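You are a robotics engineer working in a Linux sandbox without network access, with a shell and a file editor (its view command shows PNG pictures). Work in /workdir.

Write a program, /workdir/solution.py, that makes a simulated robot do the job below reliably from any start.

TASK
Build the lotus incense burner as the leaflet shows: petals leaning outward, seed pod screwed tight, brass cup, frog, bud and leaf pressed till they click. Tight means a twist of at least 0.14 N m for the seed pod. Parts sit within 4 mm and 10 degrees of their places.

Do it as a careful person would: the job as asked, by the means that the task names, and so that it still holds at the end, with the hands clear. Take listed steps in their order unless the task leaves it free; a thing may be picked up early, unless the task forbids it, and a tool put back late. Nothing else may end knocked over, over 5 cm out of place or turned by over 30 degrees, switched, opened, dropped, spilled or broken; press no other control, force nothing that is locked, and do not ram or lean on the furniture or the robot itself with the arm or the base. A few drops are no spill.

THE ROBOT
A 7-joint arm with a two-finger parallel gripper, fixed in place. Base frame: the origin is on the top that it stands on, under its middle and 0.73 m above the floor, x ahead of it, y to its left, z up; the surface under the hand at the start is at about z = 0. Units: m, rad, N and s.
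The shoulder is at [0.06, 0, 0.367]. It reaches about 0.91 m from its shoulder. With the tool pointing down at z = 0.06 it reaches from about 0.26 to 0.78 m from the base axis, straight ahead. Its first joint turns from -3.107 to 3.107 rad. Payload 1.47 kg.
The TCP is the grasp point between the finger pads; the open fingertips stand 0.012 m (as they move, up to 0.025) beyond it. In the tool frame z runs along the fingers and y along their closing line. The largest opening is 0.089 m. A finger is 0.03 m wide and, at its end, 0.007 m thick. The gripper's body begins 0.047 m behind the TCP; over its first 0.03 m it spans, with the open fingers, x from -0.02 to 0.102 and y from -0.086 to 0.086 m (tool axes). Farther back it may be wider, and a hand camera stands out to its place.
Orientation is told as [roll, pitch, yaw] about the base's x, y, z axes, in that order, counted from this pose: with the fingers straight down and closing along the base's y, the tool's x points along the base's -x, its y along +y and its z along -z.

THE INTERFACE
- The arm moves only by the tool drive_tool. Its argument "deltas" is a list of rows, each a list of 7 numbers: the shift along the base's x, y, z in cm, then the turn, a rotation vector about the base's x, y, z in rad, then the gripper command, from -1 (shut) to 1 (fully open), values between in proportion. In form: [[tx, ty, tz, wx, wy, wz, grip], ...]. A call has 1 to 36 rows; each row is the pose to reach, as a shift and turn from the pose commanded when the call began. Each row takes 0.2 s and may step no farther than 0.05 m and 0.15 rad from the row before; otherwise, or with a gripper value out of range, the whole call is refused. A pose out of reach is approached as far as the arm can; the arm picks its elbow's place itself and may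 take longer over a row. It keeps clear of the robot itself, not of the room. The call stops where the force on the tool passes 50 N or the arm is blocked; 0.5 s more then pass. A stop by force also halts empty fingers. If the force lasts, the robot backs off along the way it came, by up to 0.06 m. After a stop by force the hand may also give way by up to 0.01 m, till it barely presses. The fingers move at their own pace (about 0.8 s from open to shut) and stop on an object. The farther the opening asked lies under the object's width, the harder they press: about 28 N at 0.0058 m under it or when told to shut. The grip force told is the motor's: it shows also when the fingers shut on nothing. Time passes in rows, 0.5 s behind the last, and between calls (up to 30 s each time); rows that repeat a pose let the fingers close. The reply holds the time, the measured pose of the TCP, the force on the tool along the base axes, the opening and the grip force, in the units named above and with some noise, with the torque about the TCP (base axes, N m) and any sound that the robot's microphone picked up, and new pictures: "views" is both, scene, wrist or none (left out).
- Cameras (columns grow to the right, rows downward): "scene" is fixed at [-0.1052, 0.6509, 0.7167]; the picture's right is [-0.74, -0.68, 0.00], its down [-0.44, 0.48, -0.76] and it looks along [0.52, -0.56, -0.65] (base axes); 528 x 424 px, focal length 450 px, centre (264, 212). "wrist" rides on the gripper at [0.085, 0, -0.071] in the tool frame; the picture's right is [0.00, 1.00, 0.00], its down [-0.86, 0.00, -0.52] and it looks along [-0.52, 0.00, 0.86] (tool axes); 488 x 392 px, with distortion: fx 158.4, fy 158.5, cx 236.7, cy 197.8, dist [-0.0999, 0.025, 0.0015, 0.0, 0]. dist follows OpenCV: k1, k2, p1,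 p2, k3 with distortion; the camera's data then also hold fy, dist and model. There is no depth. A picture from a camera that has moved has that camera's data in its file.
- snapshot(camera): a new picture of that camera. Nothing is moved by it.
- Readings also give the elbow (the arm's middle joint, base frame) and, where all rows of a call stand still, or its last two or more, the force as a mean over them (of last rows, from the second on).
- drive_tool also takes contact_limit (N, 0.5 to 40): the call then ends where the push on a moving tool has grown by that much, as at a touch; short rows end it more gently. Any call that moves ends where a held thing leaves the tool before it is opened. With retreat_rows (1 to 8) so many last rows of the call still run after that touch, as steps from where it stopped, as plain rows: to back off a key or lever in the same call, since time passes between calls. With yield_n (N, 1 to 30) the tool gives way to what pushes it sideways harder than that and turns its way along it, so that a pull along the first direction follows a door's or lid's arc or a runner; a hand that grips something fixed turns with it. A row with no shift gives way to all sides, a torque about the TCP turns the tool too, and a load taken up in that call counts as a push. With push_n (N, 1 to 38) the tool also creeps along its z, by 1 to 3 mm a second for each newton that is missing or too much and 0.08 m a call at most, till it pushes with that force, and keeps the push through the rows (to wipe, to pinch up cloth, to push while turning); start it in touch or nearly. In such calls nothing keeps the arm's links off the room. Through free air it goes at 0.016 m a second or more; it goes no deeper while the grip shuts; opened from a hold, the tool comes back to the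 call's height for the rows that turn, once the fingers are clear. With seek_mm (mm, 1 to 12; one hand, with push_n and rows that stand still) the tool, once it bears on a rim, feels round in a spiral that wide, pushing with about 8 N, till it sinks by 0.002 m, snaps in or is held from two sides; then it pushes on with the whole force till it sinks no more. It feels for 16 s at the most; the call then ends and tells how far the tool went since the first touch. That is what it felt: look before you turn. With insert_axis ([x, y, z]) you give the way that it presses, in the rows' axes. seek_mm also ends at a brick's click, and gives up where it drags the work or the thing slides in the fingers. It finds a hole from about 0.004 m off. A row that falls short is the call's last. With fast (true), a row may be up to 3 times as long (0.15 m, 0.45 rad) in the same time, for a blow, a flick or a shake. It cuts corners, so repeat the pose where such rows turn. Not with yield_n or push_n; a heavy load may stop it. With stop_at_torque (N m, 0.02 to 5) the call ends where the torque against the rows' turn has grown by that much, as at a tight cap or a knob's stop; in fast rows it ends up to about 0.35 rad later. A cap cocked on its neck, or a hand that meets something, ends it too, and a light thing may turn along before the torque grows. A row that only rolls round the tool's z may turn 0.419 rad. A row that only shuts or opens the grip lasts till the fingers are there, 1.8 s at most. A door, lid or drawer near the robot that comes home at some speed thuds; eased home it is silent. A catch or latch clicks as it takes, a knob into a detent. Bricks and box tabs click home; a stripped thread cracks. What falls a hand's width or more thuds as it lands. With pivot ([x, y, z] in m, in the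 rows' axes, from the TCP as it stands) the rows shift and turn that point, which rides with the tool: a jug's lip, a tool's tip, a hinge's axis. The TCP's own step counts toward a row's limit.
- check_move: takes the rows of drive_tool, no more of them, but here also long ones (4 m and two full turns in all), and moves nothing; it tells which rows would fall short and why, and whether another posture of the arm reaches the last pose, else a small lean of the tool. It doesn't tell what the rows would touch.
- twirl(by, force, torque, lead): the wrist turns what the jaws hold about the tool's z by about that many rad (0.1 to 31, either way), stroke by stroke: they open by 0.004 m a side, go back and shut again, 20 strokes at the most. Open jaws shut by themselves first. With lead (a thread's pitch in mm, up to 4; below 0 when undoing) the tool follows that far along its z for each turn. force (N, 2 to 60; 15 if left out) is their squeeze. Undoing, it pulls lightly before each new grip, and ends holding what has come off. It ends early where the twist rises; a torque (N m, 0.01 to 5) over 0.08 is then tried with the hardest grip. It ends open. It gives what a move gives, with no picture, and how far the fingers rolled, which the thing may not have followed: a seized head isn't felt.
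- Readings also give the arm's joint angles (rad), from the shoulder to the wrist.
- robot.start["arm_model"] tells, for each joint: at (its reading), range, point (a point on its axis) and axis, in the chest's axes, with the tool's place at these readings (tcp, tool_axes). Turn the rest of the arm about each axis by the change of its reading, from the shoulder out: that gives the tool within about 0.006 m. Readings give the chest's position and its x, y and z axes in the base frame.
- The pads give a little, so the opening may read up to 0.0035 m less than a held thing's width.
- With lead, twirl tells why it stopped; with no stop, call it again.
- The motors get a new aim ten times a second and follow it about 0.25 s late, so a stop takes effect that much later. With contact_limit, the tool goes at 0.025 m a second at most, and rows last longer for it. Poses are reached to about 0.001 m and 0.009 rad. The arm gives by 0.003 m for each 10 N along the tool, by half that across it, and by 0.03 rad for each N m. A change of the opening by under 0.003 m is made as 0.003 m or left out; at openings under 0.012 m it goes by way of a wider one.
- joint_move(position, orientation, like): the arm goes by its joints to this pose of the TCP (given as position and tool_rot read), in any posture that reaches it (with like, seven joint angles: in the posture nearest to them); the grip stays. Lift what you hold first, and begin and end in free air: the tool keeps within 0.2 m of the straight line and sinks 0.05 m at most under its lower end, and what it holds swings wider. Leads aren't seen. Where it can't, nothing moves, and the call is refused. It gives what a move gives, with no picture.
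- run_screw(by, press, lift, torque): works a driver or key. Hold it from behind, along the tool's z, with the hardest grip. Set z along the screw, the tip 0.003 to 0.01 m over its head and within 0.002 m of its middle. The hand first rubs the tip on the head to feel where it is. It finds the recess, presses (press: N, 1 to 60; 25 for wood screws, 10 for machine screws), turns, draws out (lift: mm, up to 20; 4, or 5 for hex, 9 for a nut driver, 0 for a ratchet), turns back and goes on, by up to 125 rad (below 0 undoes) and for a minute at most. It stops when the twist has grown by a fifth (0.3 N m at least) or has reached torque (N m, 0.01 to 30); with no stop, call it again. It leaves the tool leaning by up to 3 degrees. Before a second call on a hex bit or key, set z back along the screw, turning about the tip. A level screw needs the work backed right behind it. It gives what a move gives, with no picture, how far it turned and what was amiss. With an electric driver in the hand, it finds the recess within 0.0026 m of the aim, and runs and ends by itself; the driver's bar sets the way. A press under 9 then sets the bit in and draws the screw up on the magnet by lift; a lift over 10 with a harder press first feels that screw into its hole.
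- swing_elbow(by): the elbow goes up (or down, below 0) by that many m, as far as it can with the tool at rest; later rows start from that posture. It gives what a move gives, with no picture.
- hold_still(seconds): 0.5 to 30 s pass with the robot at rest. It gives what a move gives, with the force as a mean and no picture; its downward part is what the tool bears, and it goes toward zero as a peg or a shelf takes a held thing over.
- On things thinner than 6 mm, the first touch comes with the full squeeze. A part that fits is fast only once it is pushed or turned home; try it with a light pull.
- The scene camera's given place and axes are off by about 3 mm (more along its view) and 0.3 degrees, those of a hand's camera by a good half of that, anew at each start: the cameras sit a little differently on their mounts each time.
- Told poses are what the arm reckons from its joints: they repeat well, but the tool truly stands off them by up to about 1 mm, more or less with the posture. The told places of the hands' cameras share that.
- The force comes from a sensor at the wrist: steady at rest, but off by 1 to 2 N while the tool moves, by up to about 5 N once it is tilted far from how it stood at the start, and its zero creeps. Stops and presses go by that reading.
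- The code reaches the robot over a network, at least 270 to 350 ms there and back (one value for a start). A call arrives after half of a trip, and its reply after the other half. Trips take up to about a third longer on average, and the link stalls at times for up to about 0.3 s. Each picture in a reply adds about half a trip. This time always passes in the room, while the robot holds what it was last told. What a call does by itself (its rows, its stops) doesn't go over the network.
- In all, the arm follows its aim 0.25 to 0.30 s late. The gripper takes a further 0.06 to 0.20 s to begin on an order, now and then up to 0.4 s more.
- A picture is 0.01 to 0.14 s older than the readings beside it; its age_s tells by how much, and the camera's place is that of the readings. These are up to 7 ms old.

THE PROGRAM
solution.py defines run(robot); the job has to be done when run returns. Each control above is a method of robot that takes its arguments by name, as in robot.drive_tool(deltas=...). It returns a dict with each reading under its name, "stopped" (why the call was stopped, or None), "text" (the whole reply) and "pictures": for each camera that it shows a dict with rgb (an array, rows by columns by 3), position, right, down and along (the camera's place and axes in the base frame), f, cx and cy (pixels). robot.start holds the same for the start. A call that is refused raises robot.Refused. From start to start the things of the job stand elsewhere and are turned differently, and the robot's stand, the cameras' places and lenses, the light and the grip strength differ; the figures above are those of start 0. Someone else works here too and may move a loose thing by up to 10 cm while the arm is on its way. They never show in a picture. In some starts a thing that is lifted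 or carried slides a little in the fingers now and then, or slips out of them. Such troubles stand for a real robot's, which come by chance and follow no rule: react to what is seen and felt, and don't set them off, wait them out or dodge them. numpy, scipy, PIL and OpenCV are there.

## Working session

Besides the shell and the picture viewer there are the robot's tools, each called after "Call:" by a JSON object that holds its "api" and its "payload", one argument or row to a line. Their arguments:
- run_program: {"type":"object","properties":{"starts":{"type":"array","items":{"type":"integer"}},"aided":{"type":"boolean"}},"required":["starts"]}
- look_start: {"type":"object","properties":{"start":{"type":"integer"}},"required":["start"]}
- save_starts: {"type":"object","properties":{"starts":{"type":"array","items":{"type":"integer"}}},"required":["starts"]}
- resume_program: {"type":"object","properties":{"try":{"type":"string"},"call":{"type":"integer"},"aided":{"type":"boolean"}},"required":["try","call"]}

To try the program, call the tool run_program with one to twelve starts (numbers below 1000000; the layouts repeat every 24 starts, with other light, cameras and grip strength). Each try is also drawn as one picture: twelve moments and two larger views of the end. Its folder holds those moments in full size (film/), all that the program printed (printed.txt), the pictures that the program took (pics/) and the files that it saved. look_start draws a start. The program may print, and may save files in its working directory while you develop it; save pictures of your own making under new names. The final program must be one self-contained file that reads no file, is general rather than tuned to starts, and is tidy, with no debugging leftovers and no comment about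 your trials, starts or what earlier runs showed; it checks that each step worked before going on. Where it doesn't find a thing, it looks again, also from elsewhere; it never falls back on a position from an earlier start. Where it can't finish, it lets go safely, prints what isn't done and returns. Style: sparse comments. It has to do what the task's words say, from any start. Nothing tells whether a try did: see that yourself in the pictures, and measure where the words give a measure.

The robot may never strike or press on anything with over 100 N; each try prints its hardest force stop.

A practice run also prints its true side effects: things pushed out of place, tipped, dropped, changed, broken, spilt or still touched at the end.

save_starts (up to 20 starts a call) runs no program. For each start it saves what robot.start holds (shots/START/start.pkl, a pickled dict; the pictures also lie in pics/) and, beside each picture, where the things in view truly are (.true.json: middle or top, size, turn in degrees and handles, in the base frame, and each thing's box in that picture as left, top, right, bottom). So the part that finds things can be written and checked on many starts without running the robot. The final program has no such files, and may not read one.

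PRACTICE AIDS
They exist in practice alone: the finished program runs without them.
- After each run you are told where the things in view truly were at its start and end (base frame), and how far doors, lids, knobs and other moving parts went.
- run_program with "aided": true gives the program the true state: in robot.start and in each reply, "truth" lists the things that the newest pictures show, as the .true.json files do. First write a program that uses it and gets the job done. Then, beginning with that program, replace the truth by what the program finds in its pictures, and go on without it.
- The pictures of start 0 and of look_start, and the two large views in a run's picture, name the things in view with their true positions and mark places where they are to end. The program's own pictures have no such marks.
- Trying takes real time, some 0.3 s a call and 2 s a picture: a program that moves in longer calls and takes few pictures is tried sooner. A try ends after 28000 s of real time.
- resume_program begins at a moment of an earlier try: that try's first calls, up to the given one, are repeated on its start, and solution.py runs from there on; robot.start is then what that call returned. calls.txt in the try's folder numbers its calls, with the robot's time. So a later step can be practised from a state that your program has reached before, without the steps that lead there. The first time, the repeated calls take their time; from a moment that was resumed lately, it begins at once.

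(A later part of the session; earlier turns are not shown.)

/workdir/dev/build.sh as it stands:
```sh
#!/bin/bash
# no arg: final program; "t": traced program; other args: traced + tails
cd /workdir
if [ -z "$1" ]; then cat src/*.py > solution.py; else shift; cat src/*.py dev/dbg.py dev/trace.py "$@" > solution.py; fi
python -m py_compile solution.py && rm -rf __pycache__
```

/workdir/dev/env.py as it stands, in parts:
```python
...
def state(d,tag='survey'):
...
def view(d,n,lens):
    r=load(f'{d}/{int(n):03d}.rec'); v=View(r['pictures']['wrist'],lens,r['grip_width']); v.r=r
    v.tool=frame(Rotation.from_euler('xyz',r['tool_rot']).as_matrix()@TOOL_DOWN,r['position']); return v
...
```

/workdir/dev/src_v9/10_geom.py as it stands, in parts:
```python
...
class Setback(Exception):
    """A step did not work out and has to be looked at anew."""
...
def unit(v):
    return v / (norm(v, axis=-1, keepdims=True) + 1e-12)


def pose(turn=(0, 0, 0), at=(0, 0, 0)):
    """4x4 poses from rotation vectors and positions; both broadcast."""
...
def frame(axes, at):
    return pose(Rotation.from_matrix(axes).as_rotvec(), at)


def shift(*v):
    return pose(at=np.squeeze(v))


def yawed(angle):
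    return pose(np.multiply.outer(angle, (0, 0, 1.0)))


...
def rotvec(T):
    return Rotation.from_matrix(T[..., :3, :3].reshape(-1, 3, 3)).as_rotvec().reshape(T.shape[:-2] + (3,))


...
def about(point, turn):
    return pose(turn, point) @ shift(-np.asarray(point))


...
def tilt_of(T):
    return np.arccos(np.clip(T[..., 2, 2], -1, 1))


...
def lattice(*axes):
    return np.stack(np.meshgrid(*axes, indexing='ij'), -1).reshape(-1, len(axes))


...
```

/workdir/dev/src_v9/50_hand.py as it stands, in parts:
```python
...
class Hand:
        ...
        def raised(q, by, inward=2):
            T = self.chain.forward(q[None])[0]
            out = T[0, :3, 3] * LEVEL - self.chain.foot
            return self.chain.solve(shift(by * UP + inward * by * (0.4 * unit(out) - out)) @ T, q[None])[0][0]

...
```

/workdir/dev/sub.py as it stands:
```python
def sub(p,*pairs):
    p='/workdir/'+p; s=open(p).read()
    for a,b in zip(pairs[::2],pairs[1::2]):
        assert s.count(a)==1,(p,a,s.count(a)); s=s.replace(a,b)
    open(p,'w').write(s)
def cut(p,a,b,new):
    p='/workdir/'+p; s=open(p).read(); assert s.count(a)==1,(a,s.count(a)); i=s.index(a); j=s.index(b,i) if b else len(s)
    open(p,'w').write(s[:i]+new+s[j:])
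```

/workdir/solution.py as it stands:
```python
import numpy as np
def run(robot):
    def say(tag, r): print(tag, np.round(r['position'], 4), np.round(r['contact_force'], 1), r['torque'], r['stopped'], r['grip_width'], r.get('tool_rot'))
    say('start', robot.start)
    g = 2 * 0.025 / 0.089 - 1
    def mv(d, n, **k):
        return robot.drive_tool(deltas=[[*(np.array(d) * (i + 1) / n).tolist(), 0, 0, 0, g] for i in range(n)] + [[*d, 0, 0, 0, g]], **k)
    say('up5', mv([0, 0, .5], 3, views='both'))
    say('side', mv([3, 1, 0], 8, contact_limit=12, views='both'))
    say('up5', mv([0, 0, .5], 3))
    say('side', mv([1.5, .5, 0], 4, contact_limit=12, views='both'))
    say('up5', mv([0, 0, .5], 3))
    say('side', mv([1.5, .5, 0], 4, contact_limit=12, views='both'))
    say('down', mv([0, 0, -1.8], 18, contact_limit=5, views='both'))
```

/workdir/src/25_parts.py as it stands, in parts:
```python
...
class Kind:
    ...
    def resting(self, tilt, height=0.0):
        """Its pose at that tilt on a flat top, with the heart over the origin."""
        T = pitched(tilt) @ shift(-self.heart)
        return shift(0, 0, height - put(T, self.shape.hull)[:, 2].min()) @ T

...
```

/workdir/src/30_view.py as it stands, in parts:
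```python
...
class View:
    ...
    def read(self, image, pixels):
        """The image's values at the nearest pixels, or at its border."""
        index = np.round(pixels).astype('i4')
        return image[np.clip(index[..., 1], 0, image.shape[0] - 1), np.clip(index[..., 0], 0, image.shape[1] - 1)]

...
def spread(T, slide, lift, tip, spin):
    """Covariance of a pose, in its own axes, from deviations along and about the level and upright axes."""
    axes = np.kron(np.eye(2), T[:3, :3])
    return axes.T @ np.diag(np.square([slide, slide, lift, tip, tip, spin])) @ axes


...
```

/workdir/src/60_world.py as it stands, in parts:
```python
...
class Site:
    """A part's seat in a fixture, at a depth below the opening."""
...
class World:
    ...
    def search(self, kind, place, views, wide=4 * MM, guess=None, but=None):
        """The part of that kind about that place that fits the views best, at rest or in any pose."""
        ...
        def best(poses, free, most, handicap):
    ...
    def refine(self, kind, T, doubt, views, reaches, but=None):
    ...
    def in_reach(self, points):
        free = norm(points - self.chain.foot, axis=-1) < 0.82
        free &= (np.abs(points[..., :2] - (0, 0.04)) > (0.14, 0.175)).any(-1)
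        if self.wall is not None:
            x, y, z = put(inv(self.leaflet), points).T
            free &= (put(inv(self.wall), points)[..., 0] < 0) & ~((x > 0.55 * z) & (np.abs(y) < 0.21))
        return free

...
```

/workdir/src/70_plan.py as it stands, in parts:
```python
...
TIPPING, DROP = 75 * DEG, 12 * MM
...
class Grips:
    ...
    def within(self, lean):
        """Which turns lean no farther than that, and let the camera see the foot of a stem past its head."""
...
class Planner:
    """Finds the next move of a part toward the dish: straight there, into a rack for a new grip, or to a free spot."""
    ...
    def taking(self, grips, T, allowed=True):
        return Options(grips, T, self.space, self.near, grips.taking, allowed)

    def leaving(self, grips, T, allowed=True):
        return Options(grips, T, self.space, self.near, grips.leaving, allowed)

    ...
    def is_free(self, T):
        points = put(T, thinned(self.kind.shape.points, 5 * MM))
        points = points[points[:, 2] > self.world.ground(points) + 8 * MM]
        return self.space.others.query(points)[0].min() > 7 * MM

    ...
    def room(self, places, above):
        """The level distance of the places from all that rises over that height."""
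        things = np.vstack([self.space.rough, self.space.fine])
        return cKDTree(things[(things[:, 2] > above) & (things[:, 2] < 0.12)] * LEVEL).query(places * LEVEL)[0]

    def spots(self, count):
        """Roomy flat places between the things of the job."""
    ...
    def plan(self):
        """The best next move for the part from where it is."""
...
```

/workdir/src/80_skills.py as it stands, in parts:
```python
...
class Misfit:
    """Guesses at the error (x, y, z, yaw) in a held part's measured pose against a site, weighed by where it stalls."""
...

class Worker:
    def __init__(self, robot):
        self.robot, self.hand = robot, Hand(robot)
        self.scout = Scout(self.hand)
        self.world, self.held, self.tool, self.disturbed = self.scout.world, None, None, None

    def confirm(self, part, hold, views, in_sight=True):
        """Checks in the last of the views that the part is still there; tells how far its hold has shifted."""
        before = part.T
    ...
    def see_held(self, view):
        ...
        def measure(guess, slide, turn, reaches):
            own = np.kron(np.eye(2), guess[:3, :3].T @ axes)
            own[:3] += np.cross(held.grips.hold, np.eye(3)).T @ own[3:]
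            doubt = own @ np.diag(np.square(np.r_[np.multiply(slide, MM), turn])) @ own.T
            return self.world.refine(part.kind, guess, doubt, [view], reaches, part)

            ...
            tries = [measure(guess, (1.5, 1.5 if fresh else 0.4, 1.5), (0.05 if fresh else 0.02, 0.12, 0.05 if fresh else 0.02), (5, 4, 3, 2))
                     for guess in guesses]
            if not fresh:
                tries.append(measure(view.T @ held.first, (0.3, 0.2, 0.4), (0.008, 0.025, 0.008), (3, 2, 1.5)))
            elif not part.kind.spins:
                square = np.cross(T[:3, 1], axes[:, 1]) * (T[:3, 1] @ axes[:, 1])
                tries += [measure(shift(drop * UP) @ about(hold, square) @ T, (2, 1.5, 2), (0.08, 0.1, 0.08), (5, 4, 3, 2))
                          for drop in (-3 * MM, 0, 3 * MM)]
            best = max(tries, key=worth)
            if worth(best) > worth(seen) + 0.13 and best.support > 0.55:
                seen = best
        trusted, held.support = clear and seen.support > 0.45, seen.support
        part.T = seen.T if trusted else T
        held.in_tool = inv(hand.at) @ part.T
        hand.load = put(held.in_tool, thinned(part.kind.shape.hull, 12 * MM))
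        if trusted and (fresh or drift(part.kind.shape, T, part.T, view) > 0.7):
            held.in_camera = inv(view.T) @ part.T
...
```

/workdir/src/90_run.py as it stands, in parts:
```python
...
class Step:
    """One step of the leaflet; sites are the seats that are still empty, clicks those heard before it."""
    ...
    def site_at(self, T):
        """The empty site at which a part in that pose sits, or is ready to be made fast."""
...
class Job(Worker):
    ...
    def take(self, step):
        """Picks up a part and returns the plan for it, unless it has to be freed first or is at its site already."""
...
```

```bash
cd /workdir; awk 'length>120{print FILENAME":"FNR": "$0}' src/*.py; python dev/grips.py 031 036 | tail -50
```

```text
src/50_hand.py:224:         ways += [[raised(start, h, inward), raised(goal, h, inward)] for inward, h in lattice((0, 2), (0.08, 0.16, 0.26))]
src/60_world.py:216:                 best(shift(places[:150] * LEVEL) @ turns[:150] @ T, False, 1 if kind.round else 2, 0.04 * min(rank, kind.spins))
src/60_world.py:220:             found.append(self.refine(kind, guess, spread(guess, 3 * MM, 1 * MM, 0.05, 0.15), views, (3, 3, 2, 1.5), but))
src/70_plan.py:52:         own = [np.minimum(opened.room(put(inv(T), points), self.offsets), self.taking.room(put(inv(T), wider), self.offsets))
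src/70_plan.py:147:         return [self.leaving(grips, site.T, grips.within(self.step.lean) & (others.query(put(site.T, points))[0].min() > 5 * MM))
src/70_plan.py:166:                 if self.is_free(site.T) and all(norm((p - site.T[:3, 3]) * LEVEL, axis=1).min() > 0.011 for p in others):
src/70_plan.py:203:             poses = shift(spot) @ yawed(np.arange(0, 360, 40) * DEG) @ self.kind.resting(self.kind.lies[0] + TIPPING, DROP)
src/80_skills.py:184:             guesses = [shift(slide) @ about(hold, swing * axes[:, 1]) @ T for slide in slides for swing in (0, -0.3, 0.3)]
src/80_skills.py:185:             tries = [measure(guess, (1.5, 1.5 if fresh else 0.4, 1.5), (0.05 if fresh else 0.02, 0.12, 0.05 if fresh else 0.02), (5, 4, 3, 2))
src/80_skills.py:191:                 tries += [measure(shift(drop * UP) @ about(hold, square) @ T, (2, 1.5, 2), (0.08, 0.1, 0.08), (5, 4, 3, 2))
src/90_run.py:131:         T = (shift(spots)[..., None, :, :] @ yawed(np.arange(0, 360, 30) * DEG)).reshape(-1, 4, 4) @ frame(TOOL_DOWN, (0, 0, 0))
white rack in 20 10 1 (n=1)
white rack out 13 40 2 (n=1)
white rack out 16 40 1 1 1 1 1 1 (n=6)
white rack out 16 50 12 10 1 (n=3)
white rack out 18 20 1 1 (n=2)
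white rack out 18 30 3 3 1 1 1 (n=5)
white rack out 18 40 12 1 1 1 1 1 1 1 1 (n=9)
white rack out 18 50 5 1 1 1 1 (n=5)
white rack out 18 60 1 1 1 (n=3)
white rack out 18 70 12 1 (n=2)
white rack out 19 30 1 (n=1)
white rack out 19 40 1 1 (n=2)
white rack out 19 70 1 1 (n=2)
white rack out 20 20 1 (n=1)
white rack out 20 40 1 1 (n=2)
white rack out 20 50 1 (n=1)
white rack out 20 60 1 1 1 (n=3)
white rack out 20 70 1 (n=1)
78 195 lean 6 px 0 w 45.2 d [-1.1, -0.1, 0.4] [-1, 4, 0] first [5.1, -1.2, -0.3] 1
78 208 lean 6 px 0 w 45.2 d [-0.5, -0.1, -0.7] [0, 4, 0] first [14.0, 0.1, -0.1] 12
80 176 lean 6 px 0 w 45.1 d [-0.4, 0.2, -0.4] [0, 2, 0] first [2.2, -0.2, -0.4] 1
80 204 lean 6 px 0 w 45.1 d [-0.7, -0.5, -1.1] [0, 0, 0] first [0.7, 0.3, 0.2] 1
83 280 lean 12 px -11 w 45.2 d [-0.2, 1.0, -0.9] [0, -2, 0] first [1.6, -1.0, -0.4] 1
83 324 lean 6 px 0 w 45.2 d [-0.4, 1.3, -1.5] [1, 4, 0] first [1.8, -0.0, 0.4] 1
84 194 lean 6 px 0 w 45.2 d [-0.3, 0.3, -0.2] [0, 2, 0] first [0.8, -0.3, 0.3] 1
86 223 lean 6 px 0 w 45.1 d [-1.4, -0.2, 0.1] [0, 3, 0] first [1.4, -0.1, -0.4] 1
87 240 lean 6 px 0 w 45.1 d [-0.3, -0.2, -0.2] [0, 2, 0] first [1.3, -0.4, 0.1] 1
87 344 lean 6 px 0 w 45.1 d [0.5, 0.3, 0.3] [1, 0, -1] first [1.9, -0.3, 0.1] 1
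87 367 lean 6 px 0 w 45.1 d [-0.9, -0.6, -0.3] [0, 4, 0] first [1.4, -0.4, 0.2] 1
103 212 lean 6 px 0 w 45.3 d [-0.7, 0.1, -0.2] [0, 3, 0] first [14.2, 0.9, 1.3] 2
103 273 lean 6 px 0 w 44.7 d [0.1, 0.7, 0.1] [1, 0, -1] first [1.8, -0.6, 0.5] 1
103 297 lean 6 px 0 w 45.3 d [-0.5, 0.1, -0.8] [1, 3, 0] first [0.9, -0.1, -0.3] 1
104 213 lean 6 px 0 w 45.1 d [-0.4, 0.2, 0.3] [-1, 2, 0] first [12.4, -0.4, 0.5] 12
104 314 lean 6 px 0 w 45.1 d [-0.2, 0.5, -0.6] [0, 0, 0] first [1.7, 0.7, 0.0] 1
105 226 lean 6 px 0 w 45.2 d [-0.6, 0.3, 0.6] [0, 3, 0] first [14.3, 0.3, -0.3] 12
105 337 lean 12 px -11 w 45.2 d [-0.2, 0.7, -0.1] [0, -2, 0] first [7.6, 0.5, -0.2] 1
105 398 lean 12 px 4 w 45.2 d [0.6, 0.1, 0.2] [0, -1, 0] first [0.7, 0.3, 0.2] 1
105 465 lean 12 px 11 w 45.2 d [-1.2, 0.4, 0.9] [0, 3, 0] first [2.5, -0.6, -0.1] 1
109 176 lean 6 px 0 w 45.1 d [-0.3, 1.7, -0.7] [1, 2, -1] first [1.2, -0.2, -0.6] 1
109 210 lean 6 px 0 w 45.1 d [0.5, 1.6, -0.5] [0, 0, 0] first [0.7, 0.2, -0.2] 1
88 245 lean 6 px 0 w 45.2 d [-0.6, 0.5, 0.4] [0, 1, 0] first [1.4, -0.2, 0.0] 1
88 278 lean 6 px 0 w 45.2 d [-0.9, 0.5, -0.1] [0, 4, 0] first [1.6, -0.2, -0.0] 1
88 301 lean 12 px -11 w 45.2 d [0.1, 0.4, -0.3] [0, -1, 0] first [2.6, 0.6, 0.1] 1
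90 200 lean 0 px 4 w 45.1 d [-0.2, -0.4, 0.5] [0, 1, 0] first [0.5, 0.1, 0.2] 1
91 255 lean 6 px 0 w 45.1 d [-0.6, 0.1, -1.3] [0, 4, 0] first [1.2, -0.1, -0.4] 1
91 358 lean 12 px -11 w 45.1 d [0.5, 0.8, -0.8] [0, -1, 0] first [1.2, -0.7, -0.2] 1
91 380 lean 18 px 0 w 44.9 d [-0.3, 0.1, -0.5] [-1, 1, 0] first [6.3, -0.5, 0.4] 1
93 173 lean 6 px 0 w 45.1 d [-0.2, 0.5, 1.2] [0, 0, 0] first [10.4, 0.2, 0.4] 1
94 175 lean 6 px 0 w 45.2 d [-1.5, 0.7, -0.4] [1, 2, -1] first [10.6, 0.4, -0.1] 12
95 343 lean 6 px 7 w 45.3 d [-0.3, 0.8, 0.0] [0, 2, 0] first [1.3, -0.6, 0.1] 1
```

```bash
cd /workdir; for x in "104 213" "105 226" "94 175"; do set -- $x; grep -B3 -A24 "held #$2 " runs/036_start$1/log.txt | cut -c1-110; echo; done
```

```text
  seated #209 s0.92 m0.87/0.86 0.4,0.0,1.0 r -0.2,0.8,0.0
#210 c570 t1261 white petal 304,358,21 t1 y0 m0.87 v2
  plan -0.2 dish 281,93,27 t0 y-146 lean 7 6 pad -0,0,13  in 0s
  held #213 w45.1 s0.79 -0.4,0.2,13.3 -1,2,0
  refused 458,324,375 > 264,81,226 q 172,-69,-95,271,239,-92,-239
  refused 458,324,375 > 436,179,316 q 150,-48,-70,259,183,-48,-238
   #214 h79.8 -0.8,1.0 r 1.1,1.5,-0.3 s79 f89/138 F 1,1,-1 
   #215 h35.1 0.1,-0.2 r -0.3,0.3,0.4 s88 f93/95 F 1,1,-1 
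   #216 h16.6 -0.7,-0.8 r -0.3,0.6,-0.1 s62 f87/89 F 1,1,-1 
   #217 h12.4 -0.4,0.5 r 0.2,0.1,-0.1 s65 f84/92 F 1,1,-1 L3
   #218 h12.4 -0.5,0.5 r 0.2,0.1,-0.0 s66 f86/90 F 1,1,-0 L5
   #219 h15.9 -0.2,-0.6 r 0.2,0.1,-0.1 s65 f86/88 F 1,1,-1 
   #220 h12.5 0.0,0.3 r -0.3,0.1,0.4 s64 f86/86 F 1,1,-0 L3
   #221 h12.5 0.0,0.1 r -0.3,0.1,0.5 s67 f84/86 F 1,1,-1 L5
   #222 h15.9 0.1,0.1 r -0.3,0.1,0.5 s65 f85/90 F 1,1,-1 
   #223 h11.9 -0.6,-0.5 r 0.1,0.0,-0.0 s69 f85/87 F 0,1,-0 L3
   #224 h10.9 -0.3,-1.0 r 0.2,0.0,-0.1 s70 f84/85 F 1,1,-0 L5
   #225 h10.9 -0.3,-0.9 r 0.2,0.1,-0.1 s70 f85/84 F 0,1,1 L5
   #226 h15.7 0.0,-0.1 r 0.2,-0.4,-0.1 s70 f86/93 F 1,1,-1 
   #227 h12.0 0.5,-0.5 r -0.3,0.2,0.9 s69 f84/84 F 1,1,-0 L3
   #228 h10.8 0.9,-0.8 r -0.3,0.2,0.9 s68 f82/80 F 1,1,-0 L5
   #229 h10.7 0.8,-1.0 r -0.3,0.2,0.9 s69 f83/80 F 1,1,-1 L5
   #230 h16.1 0.6,-0.7 r -0.3,0.2,0.9 s69 f88/86 F 1,1,-1 
   #231 h11.6 1.6,0.7 r 0.2,0.1,-0.9 s67 f84/82 F 1,0,-0 L3
   #232 h11.6 1.6,0.6 r 0.2,0.1,-0.9 s70 f84/82 F 1,1,-1 L5
   #233 h13.9 5.8,1.2 r 0.7,-7.7,-0.7 s62 f85/83 F 1,1,-1 
   #234 h10.5 0.7,-0.1 r -0.0,-0.3,-1.8 s75 f89/74 F 1,1,-0 L3
   #235 h10.5 0.7,-0.1 r -0.0,-0.3,-1.8 s73 f88/78 F 1,1,0 L5

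  seated #222 s0.89 m0.85/0.85 0.3,0.1,2.2 r -0.1,0.6,0.1
#223 c601 t1312 white petal 254,332,22 t1 y-0 m0.85 v2
  plan -0.4 dish 234,73,27 t0 y136 lean 7 6 pad 0,-0,13  in 0s
  held #226 w45.2 s0.86 -0.6,0.3,13.6 0,3,-0
  refused 422,294,282 > 385,148,251 q 87,-25,-8,263,223,-39,-169
   #227 h79.6 -0.2,-0.4 r -0.9,1.6,0.6 s79 f90/136 F 0,0,-0 
   #228 h35.5 -0.3,0.5 r 0.3,0.8,-0.2 s71 f87/106 F -0,-0,-0 
   #229 h16.2 -0.9,0.5 r 0.2,0.1,-0.1 s69 f88/90 F 0,-0,-0 
   #230 h14.3 0.3,-0.3 r 0.2,0.1,-0.0 s72 f84/89 F -0,0,-0 L3
   #231 h16.2 0.4,-0.3 r 0.1,0.1,-0.1 s67 f86/93 F -0,0,-1 
   #232 h13.1 -1.2,-0.1 r -0.3,-0.0,0.9 s78 f87/92 F -1,-0,0 L3
   #233 h13.1 -1.2,-0.3 r -0.3,-0.0,0.9 s77 f87/93 F -1,-0,0 L5
   #234 h16.3 -1.2,-0.1 r -0.3,-0.1,1.0 s77 f86/94 F -0,-0,-0 
   #235 h11.9 -1.4,0.6 r 0.4,0.1,-0.3 s83 f87/93 F -0,0,-0 L3
   #236 h11.7 -1.1,0.5 r 0.4,0.2,-0.3 s84 f86/92 F -0,-0,0 L5
   #237 h16.1 -0.2,0.5 r 0.3,0.1,-0.3 s80 f86/94 F -0,-0,-1 
   #238 h12.2 -1.0,0.4 r -0.1,-0.0,-2.5 s79 f86/88 F -0,0,0 L3
   #239 h12.2 -1.0,0.3 r -0.1,-0.0,-2.5 s79 f84/91 F -0,0,0 L5
   #240 h15.6 -1.0,-0.1 r -0.1,-0.0,-2.5 s75 f85/94 F -0,-0,-0 
   #241 h13.8 0.3,0.2 r -0.1,-0.0,-0.1 s80 f86/92 F -0,-0,-0 L3
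   #242 h13.9 0.3,0.0 r -0.1,-0.0,-0.1 s81 f86/90 F -0,0,0 L5
   #243 h15.8 0.3,0.2 r -0.1,-0.1,-0.2 s81 f86/89 F -0,-0,-0 
   #244 h11.6 -1.0,0.4 r -0.1,-0.0,-0.1 s83 f87/89 F -0,-0,0 L3
   #245 h11.6 -1.0,0.5 r -0.1,-0.0,-0.1 s83 f88/91 F -1,0,0 L5
   #246 h16.1 -1.0,0.1 r -0.1,-0.0,-0.1 s78 f89/89 F -1,-0,-0 
   #247 h11.7 -0.9,0.6 r 0.4,0.1,-0.6 s86 f88/93 F -0,-0,-0 L3
   #248 h11.7 -0.8,0.5 r 0.4,0.1,-0.6 s84 f89/92 F -1,-0,0 L5
   #249 h15.9 -0.2,0.6 r 0.4,0.1,-1.1 s78 f85/89 F -0,-0,-0 

  seated #171 s0.92 m0.88/0.87 0.4,0.1,1.2 r 0.1,1.0,0.0
#172 c475 t1083 white petal 467,40,21 t1 y-45 m0.88 v2
  plan -0.4 dish 268,-103,27 t0 y173 lean 7 6 pad 0,0,13  in 0s
  held #175 w45.2 s0.75 -1.5,0.7,12.6 1,2,-1
  refused 550,-95,379 > 247,-100,225 q 87,-77,-96,274,235,-96,-249
  refused 550,-95,379 > 428,-167,316 q 65,-55,-70,263,182,-52,-249
   #176 h79.5 1.9,-2.8 r -1.2,1.2,0.8 s78 f87/140 F 0,0,-0 
   #177 h35.8 -0.2,-0.0 r -0.1,0.3,-0.2 s78 f90/110 F 0,0,-0 
   #178 h16.2 0.2,-0.0 r 0.1,-0.3,-0.3 s77 f90/92 F 0,0,-0 
   #179 h10.6 0.4,-0.1 r 0.1,-0.2,0.2 s78 f86/91 F -1,0,0 L3
   #180 h10.4 0.6,0.0 r 0.1,-0.1,0.3 s74 f84/92 F -0,-0,1 L5
   #181 h16.3 0.6,-0.3 r 0.1,-0.2,0.2 s80 f89/93 F 0,1,-0 
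   #182 h13.0 -1.1,0.5 r -0.2,0.3,0.2 s76 f88/91 F 0,0,-0 L3
   #183 h15.6 -0.7,0.0 r -0.1,0.4,0.2 s78 f89/94 F 0,0,-0 
   #184 h12.6 -0.5,-0.1 r 0.1,0.0,-0.3 s78 f88/95 F 0,0,-0 L3
   #185 h12.2 -0.3,0.5 r 0.1,0.1,-0.3 s81 f87/95 F 0,0,0 L5
   #186 h15.8 -0.2,0.2 r 0.1,0.2,-0.4 s83 f88/90 F 1,0,-0 
   #187 h9.5 1.9,0.6 r -0.0,-0.0,0.3 s76 f86/89 F -0,0,1 L3
   #188 h9.3 1.9,0.4 r 0.0,-0.1,0.5 s78 f86/89 F 0,0,0 L5
   #189 h16.3 0.8,0.1 r 0.2,-0.3,0.3 s80 f89/93 F 0,0,-0 
   #190 h9.6 1.9,0.2 r -0.0,0.2,0.0 s77 f84/90 F 0,0,-0 L3
   #191 h9.2 2.2,0.1 r -0.0,0.2,-0.0 s79 f85/87 F -1,1,4 L5
   #192 h16.4 1.5,0.1 r -0.0,0.2,-0.0 s84 f89/86 F 0,0,-0 
   #193 h11.6 0.7,0.3 r -0.0,0.1,-0.6 s85 f85/92 F 0,0,-0 L3
   #194 h11.0 0.6,0.3 r -0.0,0.2,-0.7 s84 f85/90 F 0,1,-0 L5
   #195 h16.4 0.3,0.3 r -0.0,0.2,-0.6 s88 f89/91 F 0,0,-0 
   #196 h10.3 1.4,-0.5 r 0.2,-0.1,1.1 s87 f86/89 F 0,0,0 L3
   #197 h9.8 1.5,0.5 r 0.4,0.4,0.9 s81 f84/89 F 0,0,-0 L5
```

```bash
cd /workdir; export OMP_NUM_THREADS=1; cat > dev/t_misfit2.py <<'EOF'
exec(open('dev/env.py').read())
import re
# pecks of all petal insertions that succeeded after >=2 stalls: where were the stalls, relative to the place of success
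rows=[]
for f in sorted(glob.glob('runs/03[16]_start*/log.txt')):
    seq=[]; kind=None; plan=''
    for l in open(f):
        m=re.match(r'#\d+ c\d+ t\d+ (\w+ \w+|\w+) ',l)
        if m: kind=m[1]
        if 'plan ' in l and 'lean' in l: plan=l.split(); seq=[]
        m=re.match(r'   #(\d+) h(\S+) (\S+),(\S+) r (\S+) .*?(L\d+)?$',l.rstrip())
        if m and kind and 'petal' in kind and float(m[2])<15 and (m[6]=='L3' or float(m[2])<3): seq.append((float(m[2]),float(m[3]),float(m[4]),float(m[5].split(',')[2])))
        if l.startswith('  seated') and seq:
            st=[s for s in seq if s[0]>8]; ok=[s for s in seq if s[0]<=8]
            if len(st)>=2 and ok: print(f[5:-8],kind[:2],plan[2],plan[-2],len(st),'in at',ok[0],'| stalls',' '.join(f'{s[0]:.1f}@{s[1]-ok[0][1]:.1f},{s[2]-ok[0][2]:.1f}' for s in st[:9]))
            seq=[]
EOF
python dev/t_misfit2.py | cut -c1-210
```

```text
031_start78 pi rack in 2 in at (7.0, -0.5, 0.2, 0.1) | stalls 13.4@1.2,-0.4 9.9@-0.3,0.0
031_start80 wh rack out 2 in at (1.4, 0.8, 0.4, -0.8) | stalls 13.9@-1.4,-1.5 11.9@-0.8,-0.2
031_start83 wh rack out 11 in at (-0.2, 0.2, 2.4, -3.3) | stalls 12.3@-0.5,-2.1 12.7@-0.9,-3.2 12.4@0.2,-2.2 12.1@-0.3,-4.1 12.2@0.1,-2.4 12.1@-0.5,-2.9 12.1@0.1,-3.1 12.0@0.7,-1.7 10.0@-0.3,-0.7
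031_start84 pi rack in 2 in at (6.9, -0.1, -0.3, 0.0) | stalls 8.7@-0.4,0.4 8.1@-0.2,0.2
031_start86 wh rack in 3 in at (2.8, -0.1, 0.1, -1.3) | stalls 11.0@-0.3,0.2 11.0@-0.1,-0.3 10.6@0.2,0.4
031_start86 wh rack out 5 in at (0.5, 0.9, -0.2, 1.3) | stalls 10.8@-0.7,-0.2 11.5@-0.9,0.2 10.9@-0.4,0.0 10.6@0.0,0.1 11.6@-0.4,0.5
031_start87 pi rack in 8 in at (7.0, -0.4, -0.4, -0.0) | stalls 10.5@-0.6,0.0 10.1@-0.3,-0.1 11.5@0.5,0.1 11.2@0.6,0.6 13.8@2.2,0.8 11.2@0.6,0.5 10.9@0.7,0.6 11.1@0.7,0.3
031_start87 pi rack in 6 in at (1.2, 0.2, -0.2, 1.1) | stalls 12.5@-1.1,0.5 14.0@1.0,0.8 11.3@-0.7,-0.2 8.6@-0.7,0.3 11.4@-0.5,0.2 11.5@-0.5,0.4
036_start104 wh rack out 9 in at (1.5, 0.2, 0.1, -2.7) | stalls 10.1@-0.4,0.6 9.5@-0.3,0.5 9.7@-0.3,-0.4 9.4@-0.2,-0.2 9.3@-0.3,-0.1 9.9@0.1,-0.4 9.6@-0.1,-0.2 9.4@-0.2,0.5 9.8@-0.1,0.3
036_start105 pi rack out 10 in at (1.1, -0.1, -0.5, 2.0) | stalls 11.6@0.4,0.9 11.7@0.3,0.0 11.3@0.4,0.3 11.4@0.4,0.7 11.5@0.5,0.2 11.3@0.3,0.8 10.7@0.4,0.7 11.2@0.4,0.0 10.8@0.5,0.3
036_start105 wh dish out 2 in at (1.2, -1.4, 0.1, -1.0) | stalls 11.4@1.3,-0.1 11.8@1.5,0.0
036_start109 pi rack in 3 in at (7.5, 0.1, 0.2, -0.3) | stalls 9.5@-0.4,0.5 8.4@-0.5,0.1 9.1@-0.3,-0.1
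036_start109 wh dish in 2 in at (1.2, 0.9, 0.5, -0.7) | stalls 12.9@-1.1,-1.0 11.0@-0.2,0.5
036_start109 wh dish in 5 in at (1.1, 2.2, 0.2, 1.2) | stalls 11.9@-2.6,-1.0 12.1@-2.2,-0.3 11.7@-1.9,-0.2 11.6@-1.6,-0.3 11.3@-2.5,0.3
036_start89 wh dish in 2 in at (1.6, 0.5, -0.1, 0.3) | stalls 12.0@0.3,-0.1 12.0@-0.1,-0.3
036_start90 pi rack in 2 in at (4.4, -1.2, -0.6, 0.1) | stalls 14.1@0.1,1.7 14.0@1.4,0.6
036_start91 pi rack in 6 in at (6.4, 0.7, -0.4, 0.4) | stalls 10.9@-0.3,0.5 8.3@-0.2,-0.2 10.9@0.2,0.6 10.3@0.1,0.4 9.3@0.0,0.5 11.6@0.5,0.1
036_start94 wh dish out 2 in at (1.5, 0.4, 0.2, -0.0) | stalls 13.0@-0.1,-0.7 13.2@-1.3,-0.5
036_start95 pi dish out 3 in at (3.7, -1.2, -0.2, 0.2) | stalls 12.5@0.9,0.2 12.1@1.8,-0.2 11.9@2.2,0.1
036_start95 pi rack in 10 in at (4.8, -0.1, 0.1, 3.3) | stalls 11.6@-0.8,0.4 11.5@-0.7,0.0 11.4@-0.5,-0.1 11.5@-0.7,-0.3 13.8@0.9,-0.1 11.4@-0.4,0.4 11.4@-0.3,0.3 11.4@-0.2,0.6 13.6@1.4,0.2
036_start95 wh rack out 11 in at (4.5, 0.6, 0.8, 6.8) | stalls 11.0@-0.5,-0.3 12.5@-2.1,-0.7 11.9@-0.6,-1.1 12.7@1.2,0.0 10.2@-0.4,-0.6 10.2@-0.2,-0.5 9.7@0.2,-0.2 9.9@0.1,0.1 9.6@0.4,-0.2
```

```bash
cd /workdir; export OMP_NUM_THREADS=1; cat > dev/t_misfit3.py <<'EOF'
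exec(open('dev/env.py').read())
class New(Misfit):
    df,sx,sy,syaw,tol,ray,ramp=3,.5,.4,.03,.04,.9,1.8
    def __init__(self, kind, site, eye, random):
        count, self.depth, self.random = 3000, site.depth, random
        ray = np.r_[unit(-put(inv(site.T), eye)), 0]
        self.errors = random.standard_t(self.df, (count, 4)) * (self.sx * MM, self.sy * MM, 0.5 * MM, self.syaw)
        self.errors += random.standard_t(self.df, (count, 1)) * ray * self.ray * MM
        self.weights = np.ones(count); self.play=0
    def overlap(self, place): return np.maximum(np.abs(place - self.errors)[..., :2].max(-1) - self.play,0)
    def chance(self,place): return np.exp(-(self.overlap(place)/MM)**2-((place-self.errors)[...,3]/self.tol)**2)
    def likeliest(self):
        places = self.errors[self.random.choice(len(self.errors), 100, p=self.weights / self.weights.sum())]
        places = np.vstack([np.zeros(4), places])
        x, y, _, yaw = places[(self.chance(places[:,None]) @ self.weights).argmax()]
        return shift(x, y, 0) @ yawed(np.clip(yaw,-.1,.1))
    def stalled(self, off, foot):
        place=np.r_[put(off, foot)[:2], 0, rotvec(off)[2]]
        sunk = self.depth - off[2, 3] + self.errors[:, 2] - np.interp(self.overlap(place), (0.6 * MM, self.ramp * MM), (3 * MM, 0))
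        self.weights *= (np.exp(-(sunk / (1.1 * MM)) ** 2) + 0.1) * (1-.95*self.chance(place))
site=Site(None,np.eye(4),13*MM); eye=np.array([-.07,0,.13]); ray=unit(-eye)
def trial(M,seed,mode,ramp):
    r=np.random.default_rng(seed); e=r.normal(0,(.4e-3,.4e-3,.5e-3,.02)); e[:3]+=ray*r.normal(0,.7e-3)
    if mode=='yaw': e[3]=r.choice([-1,1])*r.uniform(2.5,6)*DEG
    if mode=='x': e[0]=r.choice([-1,1])*r.uniform(1.2,3)*MM
    if mode=='y': e[1]=r.choice([-1,1])*r.uniform(1.2,2.5)*MM
    if mode=='ray': e[:3]+=ray*r.choice([-1,1])*r.uniform(2,5)*MM
    m=M(WHITE_PETAL,site,eye,r)
    for k in range(12):
        T=m.likeliest(); p=T[:2,3]+r.normal(0,.35e-3,2); yaw=rotvec(T)[2]+r.normal(0,.005)
        lat=np.abs(p-e[:2]).max()
        if lat<r.uniform(.7,1.1)*MM and abs(yaw-e[3])<2.3*DEG*r.uniform(.7,1.3): return k+1
        h=site.depth+e[2]-np.interp(lat,(.6e-3,ramp),(3e-3,0))+r.normal(0,.4e-3)
        m.stalled(shift(*p,h)@yawed(yaw),np.zeros(3))
    return 13
def var(**k): return type('V',(New,),k)
for name,M in [('old',Misfit),('new',New),('wide',var(sx=.7,sy=.5)),('ramp',var(ramp=2.4)),('w+r',var(sx=.7,sy=.5,ramp=2.2,syaw=.035))]:
    out=[]
    for mode in('ok','yaw','x','y','ray'):
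        n=np.array([trial(M,s,mode,(1.6e-3,3e-3)[s%2]) for s in range(80)]); out.append(f'{mode} {n.mean():.1f}/{(n>12).mean():.2f}')
    print(name,*out,sep=' | ',flush=True)
EOF
timeout 570 python dev/t_misfit3.py
```

```text
old | ok 1.7/0.00 | yaw 10.1/0.54 | x 7.5/0.19 | y 8.3/0.23 | ray 4.6/0.06
new | ok 1.7/0.00 | yaw 5.8/0.04 | x 6.1/0.11 | y 7.5/0.21 | ray 4.5/0.03
wide | ok 1.8/0.00 | yaw 6.2/0.01 | x 5.5/0.06 | y 7.2/0.11 | ray 4.8/0.05
ramp | ok 1.8/0.00 | yaw 6.0/0.00 | x 6.3/0.09 | y 8.0/0.19 | ray 4.2/0.04
w+r | ok 1.9/0.00 | yaw 6.1/0.01 | x 5.2/0.04 | y 7.2/0.10 | ray 4.6/0.05
```

```bash
cd /workdir; export OMP_NUM_THREADS=1; cat > /tmp/ed3.py <<'EOF'
exec(open('dev/sub.py').read())
cut('src/80_skills.py',"""    def __init__(self, kind, site, eye, random):""","""class Worker:""",'''    def __init__(self, kind, site, eye, random):
        count, self.depth, self.random, self.is_keyed = 3000, site.depth, random, not kind.spins
        ray = np.r_[unit(-put(inv(site.T), eye)), 0]
        deviations = (0.7 * MM, 0.5 * MM, 0.5 * MM, 0.035) if self.is_keyed else (0.45 * MM, 0.45 * MM, 0.5 * MM, 0)
        self.errors = random.standard_t(3, (count, 4)) * deviations
        self.errors += random.standard_t(3, (count, 1)) * ray * (1.6 if kind in (BUD, LEAF, FROG) else 0.9) * MM
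        self.weights, self.play = np.ones(count), MM if kind in (BUD, LEAF) else 0

    def overlap(self, place):
        return np.maximum(np.abs(place - self.errors)[..., :2].max(-1) - self.play, 0)

    def chance(self, place):
        """For each guess, how likely the part is to go in from that place."""
        return np.exp(-(self.overlap(place) / MM) ** 2 - ((place - self.errors)[..., 3] / 0.04) ** 2)

    def likeliest(self):
        """Where to aim the part, as a shift and turn from its seat."""
        places = self.errors[self.random.choice(len(self.errors), 100, p=self.weights / self.weights.sum())]
        limits = np.array([4 * MM, 4 * MM, 0, 0.1])
        places = np.vstack([np.zeros(4), np.clip(places, -limits, limits)])
        x, y, _, yaw = places[(self.chance(places[:, None]) @ self.weights).argmax()]
        return shift(x, y, 0) @ yawed(yaw)

    def stalled(self, off, foot):
        """Takes in a stall at that measured pose; a chamfer lets a near miss sink in a little."""
        place = np.r_[put(off, foot)[:2], 0, rotvec(off)[2] * self.is_keyed]
        sunk = np.interp(self.overlap(place), (0.6 * MM, (2.2 if self.is_keyed else 1.6) * MM), (3 * MM, 0))
        miss = self.depth - off[2, 3] + self.errors[:, 2] - sunk
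        self.weights *= (np.exp(-(miss / (1.1 * MM)) ** 2) + 0.1) * (1 - 0.95 * self.chance(place))


''')
sub('src/50_hand.py',"""        ways += [[raised(start, h, inward), raised(goal, h, inward)] for inward, h in lattice((0, 2), (0.08, 0.16, 0.26))]
""","""        ways += [[raised(end, h, inward) for end in (start, goal)] for inward, h in lattice((0, 2), (0.08, 0.16, 0.26))]
""")
sub('src/60_world.py',"""                best(shift(places[:150] * LEVEL) @ turns[:150] @ T, False, 1 if kind.round else 2, 0.04 * min(rank, kind.spins))
""","""                poses = shift(places[:150] * LEVEL) @ turns[:150] @ T
                best(poses, False, 1 if kind.round else 2, 0.04 * min(rank, kind.spins))
""","""            found.append(self.refine(kind, guess, spread(guess, 3 * MM, 1 * MM, 0.05, 0.15), views, (3, 3, 2, 1.5), but))
""","""            doubt = spread(guess, 3 * MM, 1 * MM, 0.05, 0.15)
            found.append(self.refine(kind, guess, doubt, views, (3, 3, 2, 1.5), but))
""")
sub('src/70_plan.py',"""        own = [np.minimum(opened.room(put(inv(T), points), self.offsets), self.taking.room(put(inv(T), wider), self.offsets))
               for T in self.turns[:2 * len(leans)]]
""","""        own = [np.minimum(opened.room(put(T, points), self.offsets), self.taking.room(put(T, wider), self.offsets))
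               for T in inv(self.turns[:2 * len(leans)])]
""","""        return [self.leaving(grips, site.T, grips.within(self.step.lean) & (others.query(put(site.T, points))[0].min() > 5 * MM))
                for site in self.step.sites]
""","""        allowed = grips.within(self.step.lean)
        return [self.leaving(grips, site.T, allowed & (others.query(put(site.T, points))[0].min() > 5 * MM))
                for site in self.step.sites]
""","""                if self.is_free(site.T) and all(norm((p - site.T[:3, 3]) * LEVEL, axis=1).min() > 0.011 for p in others):
""","""                is_covered = any(norm((points - site.T[:3, 3]) * LEVEL, axis=1).min() < 0.011 for points in others)
                if self.is_free(site.T) and not is_covered:
""","""            poses = shift(spot) @ yawed(np.arange(0, 360, 40) * DEG) @ self.kind.resting(self.kind.lies[0] + TIPPING, DROP)
""","""            leaning = self.kind.resting(self.kind.lies[0] + TIPPING, DROP)
            poses = shift(spot) @ yawed(np.arange(0, 360, 40) * DEG) @ leaning
""")
cut('src/80_skills.py',"""            guesses = [shift(slide) @ about""","""            best = max(tries, key=worth)""","""            guesses = [shift(slide) @ about(hold, swing * axes[:, 1]) @ T
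                       for slide in slides for swing in (0, -0.3, 0.3)]
            aside, skew, wide = (1.5, 0.05, (5, 4, 3, 2)) if fresh else (0.4, 0.02, (5, 4, 3, 2))
            tries = [measure(guess, (1.5, aside, 1.5), (skew, 0.12, skew), wide) for guess in guesses]
            if not fresh:
                tries.append(measure(view.T @ held.first, (0.3, 0.2, 0.4), (0.008, 0.025, 0.008), (3, 2, 1.5)))
            elif not part.kind.spins:
                squared = about(hold, np.cross(T[:3, 1], axes[:, 1]) * (T[:3, 1] @ axes[:, 1])) @ T
                tries += [measure(shift(drop * UP) @ squared, (2, 1.5, 2), (0.08, 0.1, 0.08), wide)
                          for drop in (-3 * MM, 0, 3 * MM)]
""")
sub('src/80_skills.py',"""            aside, skew, wide = (1.5, 0.05, (5, 4, 3, 2)) if fresh else (0.4, 0.02, (5, 4, 3, 2))
""","""            (aside, skew), wide = (1.5, 0.05) if fresh else (0.4, 0.02), (5, 4, 3, 2)
""")
sub('src/90_run.py',"""        T = (shift(spots)[..., None, :, :] @ yawed(np.arange(0, 360, 30) * DEG)).reshape(-1, 4, 4) @ frame(TOOL_DOWN, (0, 0, 0))
""","""        if not spots:
            raise Setback('no free spot')
        turns = yawed(np.arange(0, 360, 30) * DEG) @ frame(TOOL_DOWN, (0, 0, 0))
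        T = (pose(at=spots)[:, None] @ turns).reshape(-1, 4, 4)
""")
EOF
python /tmp/ed3.py; awk 'length>120{print FILENAME":"FNR": "$0}' src/*.py
sed -i "s/for name,M in .*/for name,M in [('src',Misfit)]:/" dev/t_misfit3.py; timeout 200 python dev/t_misfit3.py
timeout 100 python dev/t_turn.py 036/90 384 245 572; cat dev/t_held.py | head -30; ls dev
```

```text
src | ok 1.9/0.00 | yaw 6.2/0.03 | x 5.2/0.04 | y 7.1/0.06 | ray 4.7/0.05
036/90 white petal [239. 572.  11.] t52 y145
  drag (array([-77.,  10.,   0.]), 30) 3
  2.6 fix [302. 482.  20.] t0 y-180 lean 28 24 camup  [-7. -0. 18.] 3
exec(open('dev/env.py').read())
import re
# replay see_held on recorded pictures: t_held.py 025/48 [first held picture numbers]
d='runs/'+sys.argv[1].replace('/','_start'); want=[int(a) for a in sys.argv[2:]]
O=pickle.load(open(d+'/obs.pkl','rb')); L=open(d+'/log.txt').read().split('\n')
def F(v,k=1000): return ','.join(f'{x*k:.1f}' for x in v)
class H: pass
GR={}
tag=None
for i,l in enumerate(L):
    m=re.match(r'#(\d+) c\d+ t\d+ (\w+ ?\w*) (-?\d+),(-?\d+),(-?\d+)',l)
    if m: tag,name,at=m[1].zfill(3),m[2].strip(),np.array([int(m[k]) for k in(3,4,5)])*MM
    m=re.match(r'  held #(\d+) w([\d.]+)',l)
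    if not m or (want and int(m[1]) not in want): continue
    n=int(m[1]); W,K=state(d,tag); part=min(W.parts,key=lambda p:norm(p.T[:3,3]-at)); kind=part.kind
    G=H(); G.hold,G.width=min(kind.holds,key=lambda h:abs(h[1]-float(m[2])*MM))
    wk=Worker.__new__(Worker); wk.world=W; wk.hand=H(); wk.hand.width=G.width
    V=[view(d,k,W.lens) for k in (int(tag)-2,int(tag)-1,n-3,n-2,n-1)]
    part.T=W.refine(kind,part.T,spread(part.T,1.5*MM,1*MM,.04,.06),V,(3,2,1.5),part).T
    wk.held=Held(part,G,inv(V[-1].T)@part.T,inv(V[-1].tool)@part.T); T0=wk.held.in_camera
    ks=[n]
    for l2 in L[i+1:]:
        if re.match(r'#\d+ c|  found|TICK|  seated',l2): break
        m2=re.match(r'   #(\d+) ',l2)
        if m2: ks.append(int(m2[1]))
    out=[]; last=None
    for k in ks[:int(os.environ.get('M',14))]:
        v=view(d,k,W.lens); wk.hand.at=v.tool; wk.hand.width=v.r['grip_width']
        try: wk.see_held(v)
        except Setback: out.append('slip'); break
base.py
build.sh
cals.pkl
cam.py
colours.pkl
dbg.py
e_close.py
e_collect.py
e_jump.py
e_late.py
e_peck.py
e_screw.py
env.py
f_frog.py
f_petal.py
f_round.py
f_round2.py
fit.py
fitdish.py
fitmodels.py
fitpetal.py
frog.cal
frogdata.py
grips.py
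ins.py
l.sh
lay.py
lint.py
mid.py
near.py
obs.py
pecks.py
petal2_p.cal
petal2_w.cal
petal3_p.cal
petal3_w.cal
petal4_w.cal
petal_p.cal
petal_w.cal
pics.py
sheet.py
sol_031.py
src_v1
src_v2
src_v3
src_v4
src_v5
src_v6
src_v7
src_v8
src_v9
sub.py
t81.py
t84.py
t_bias.py
t_cal.py
t_chain.py
t_clut.py
t_col.py
t_ends.py
t_find.py
t_fix.py
t_held.py
t_lay.py
t_mem.py
t_misfit2.py
t_misfit3.py
t_plan.py
t_route.py
t_survey.py
t_turn.py
t_w.py
t_yaw.py
trace.py
track.py
why.py
zoom.py
```

```bash
cd /workdir; export OMP_NUM_THREADS=1; M=6 timeout 200 python dev/t_held.py 036/104 213 | cut -c1-200; M=4 timeout 200 python dev/t_held.py 036/92 39 | cut -c1-200
python - <<'EOF'
exec(open('dev/env.py').read())
W,K=state('runs/036_start92','034')
p=[p for p in W.parts if p.kind is CUP][0]
V=[view('runs/036_start92',n,W.lens) for n in (32,33)]
s=W.search(CUP,p.heart,V,3*MM,None,p); print('cup tilt',tilt_of(s.T)/DEG,s.T[:3,3],s.merit, W.in_reach(s.heart))
st=Step(W.dish,0,*STEPS[1]); spots=Planner(K,st,p,W.q).spots(3)
turns = yawed(np.arange(0, 360, 30) * DEG) @ frame(TOOL_DOWN, (0, 0, 0))
print((pose(at=spots)[:, None] @ turns).reshape(-1, 4, 4).shape)
# upside-down cup in the pod: is there a way to turn it?
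W,K=state('runs/036_start92','060'); W.snags=[]
p=[p for p in W.parts if p.kind is CUP][0]; p.T=p.T@CUP_REVERSED
st=Step(W.dish,0,*STEPS[1]); pl=Planner(K,st,p,W.q).plan(); print(st.site_at(p.T), pl and (pl.cost,pl.site.fixture,tilt_of(pl.site.T)/DEG,180-tilt_of(pl.take[0])/DEG,pl.grips.hold))
m=Misfit(CUP,st.sites[0],np.array([.2,0,.3]),W.random); print(m.likeliest()[:3,3]); m.stalled(shift(0,0,.006)@yawed(2.),0*UP); print(m.likeliest().round(4))
EOF
python dev/lint.py 2>&1 | grep -v "unused local"; dev/build.sh t; wc -l solution.py; rm -rf dev/src_v10; cp -r src dev/src_v10
```

```text
cup tilt 0.8694392326894294 [ 0.35 -0.46 -0.  ] 0.794725481357525 True
(36, 4, 4)
None (np.float64(27.91243405384219), None, np.float64(89.99999999999999), np.float64(15.665855256447287), array([0., 0., 0.]))
[0. 0. 0.]
[[ 1.  0.  0. -0.]
 [ 0.  1.  0. -0.]
 [ 0.  0.  1.  0.]
 [ 0.  0.  0.  1.]]
used once []
stored only set()
self-attrs never stored {'STEP', 'LOW', 'HIGH', 'FAR'}
long lines 0
2511 solution.pyTraceback (most recent call last):
  File "/workdir/dev/t_held.py", line 29, in <module>
    try: wk.see_held(v)
         ~~~~~~~~~~~^^^
  File "src", line 2023, in see_held
  File "src", line 1939, in check_grip
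  File "src", line 1933, in has_slipped
AttributeError: 'H' object has no attribute 'opening'
Traceback (most recent call last):
  File "/workdir/dev/t_held.py", line 29, in <module>
    try: wk.see_held(v)
         ~~~~~~~~~~~^^^
  File "src", line 2023, in see_held
  File "src", line 1939, in check_grip
  File "src", line 1933, in has_slipped
AttributeError: 'H' object has no attribute 'opening'
```

```bash
cd /workdir; export OMP_NUM_THREADS=1; sed -i 's/wk.hand=H(); /wk.hand=H(); wk.hand.opening=0; /' dev/t_held.py; M=6 timeout 200 python dev/t_held.py 036/104 213 2>&1 | tail -3 | cut -c1-200; M=4 timeout 200 python dev/t_held.py 036/92 39 2>&1 | tail -3 | cut -c1-200; dev/build.sh t; tail -2 solution.py
```

```text
white petal #213 s78 v64 [-0.1,0.2,0.1 r-0.0,2.6,-0.0] | #214 s78 v61 [-0.2,0.4,-0.3 r-0.5,1.8,-0.0] | #215 s85 v49 | #216 s57 v25 [-0.1,0.2,0.1 r-0.0,2.6,-0.0] | #217 s59 v25 | #218 s61 v25
brass cup #39 s67 v26 [0.2,-1.2,0.6 r-1.1,16.1,-2.6] | #40 s68 v29 | #41 s64 v36 [0.2,-1.1,0.5 r-1.3,20.4,-2.7]
    globals()['print']=lambda *a,**k:__import__('builtins').print(*a,**k) if k or not ': ' in str(a[0]) or 'Not' in str(a[0]) or 'Error' in str(a[0]) else None
_trace()
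```

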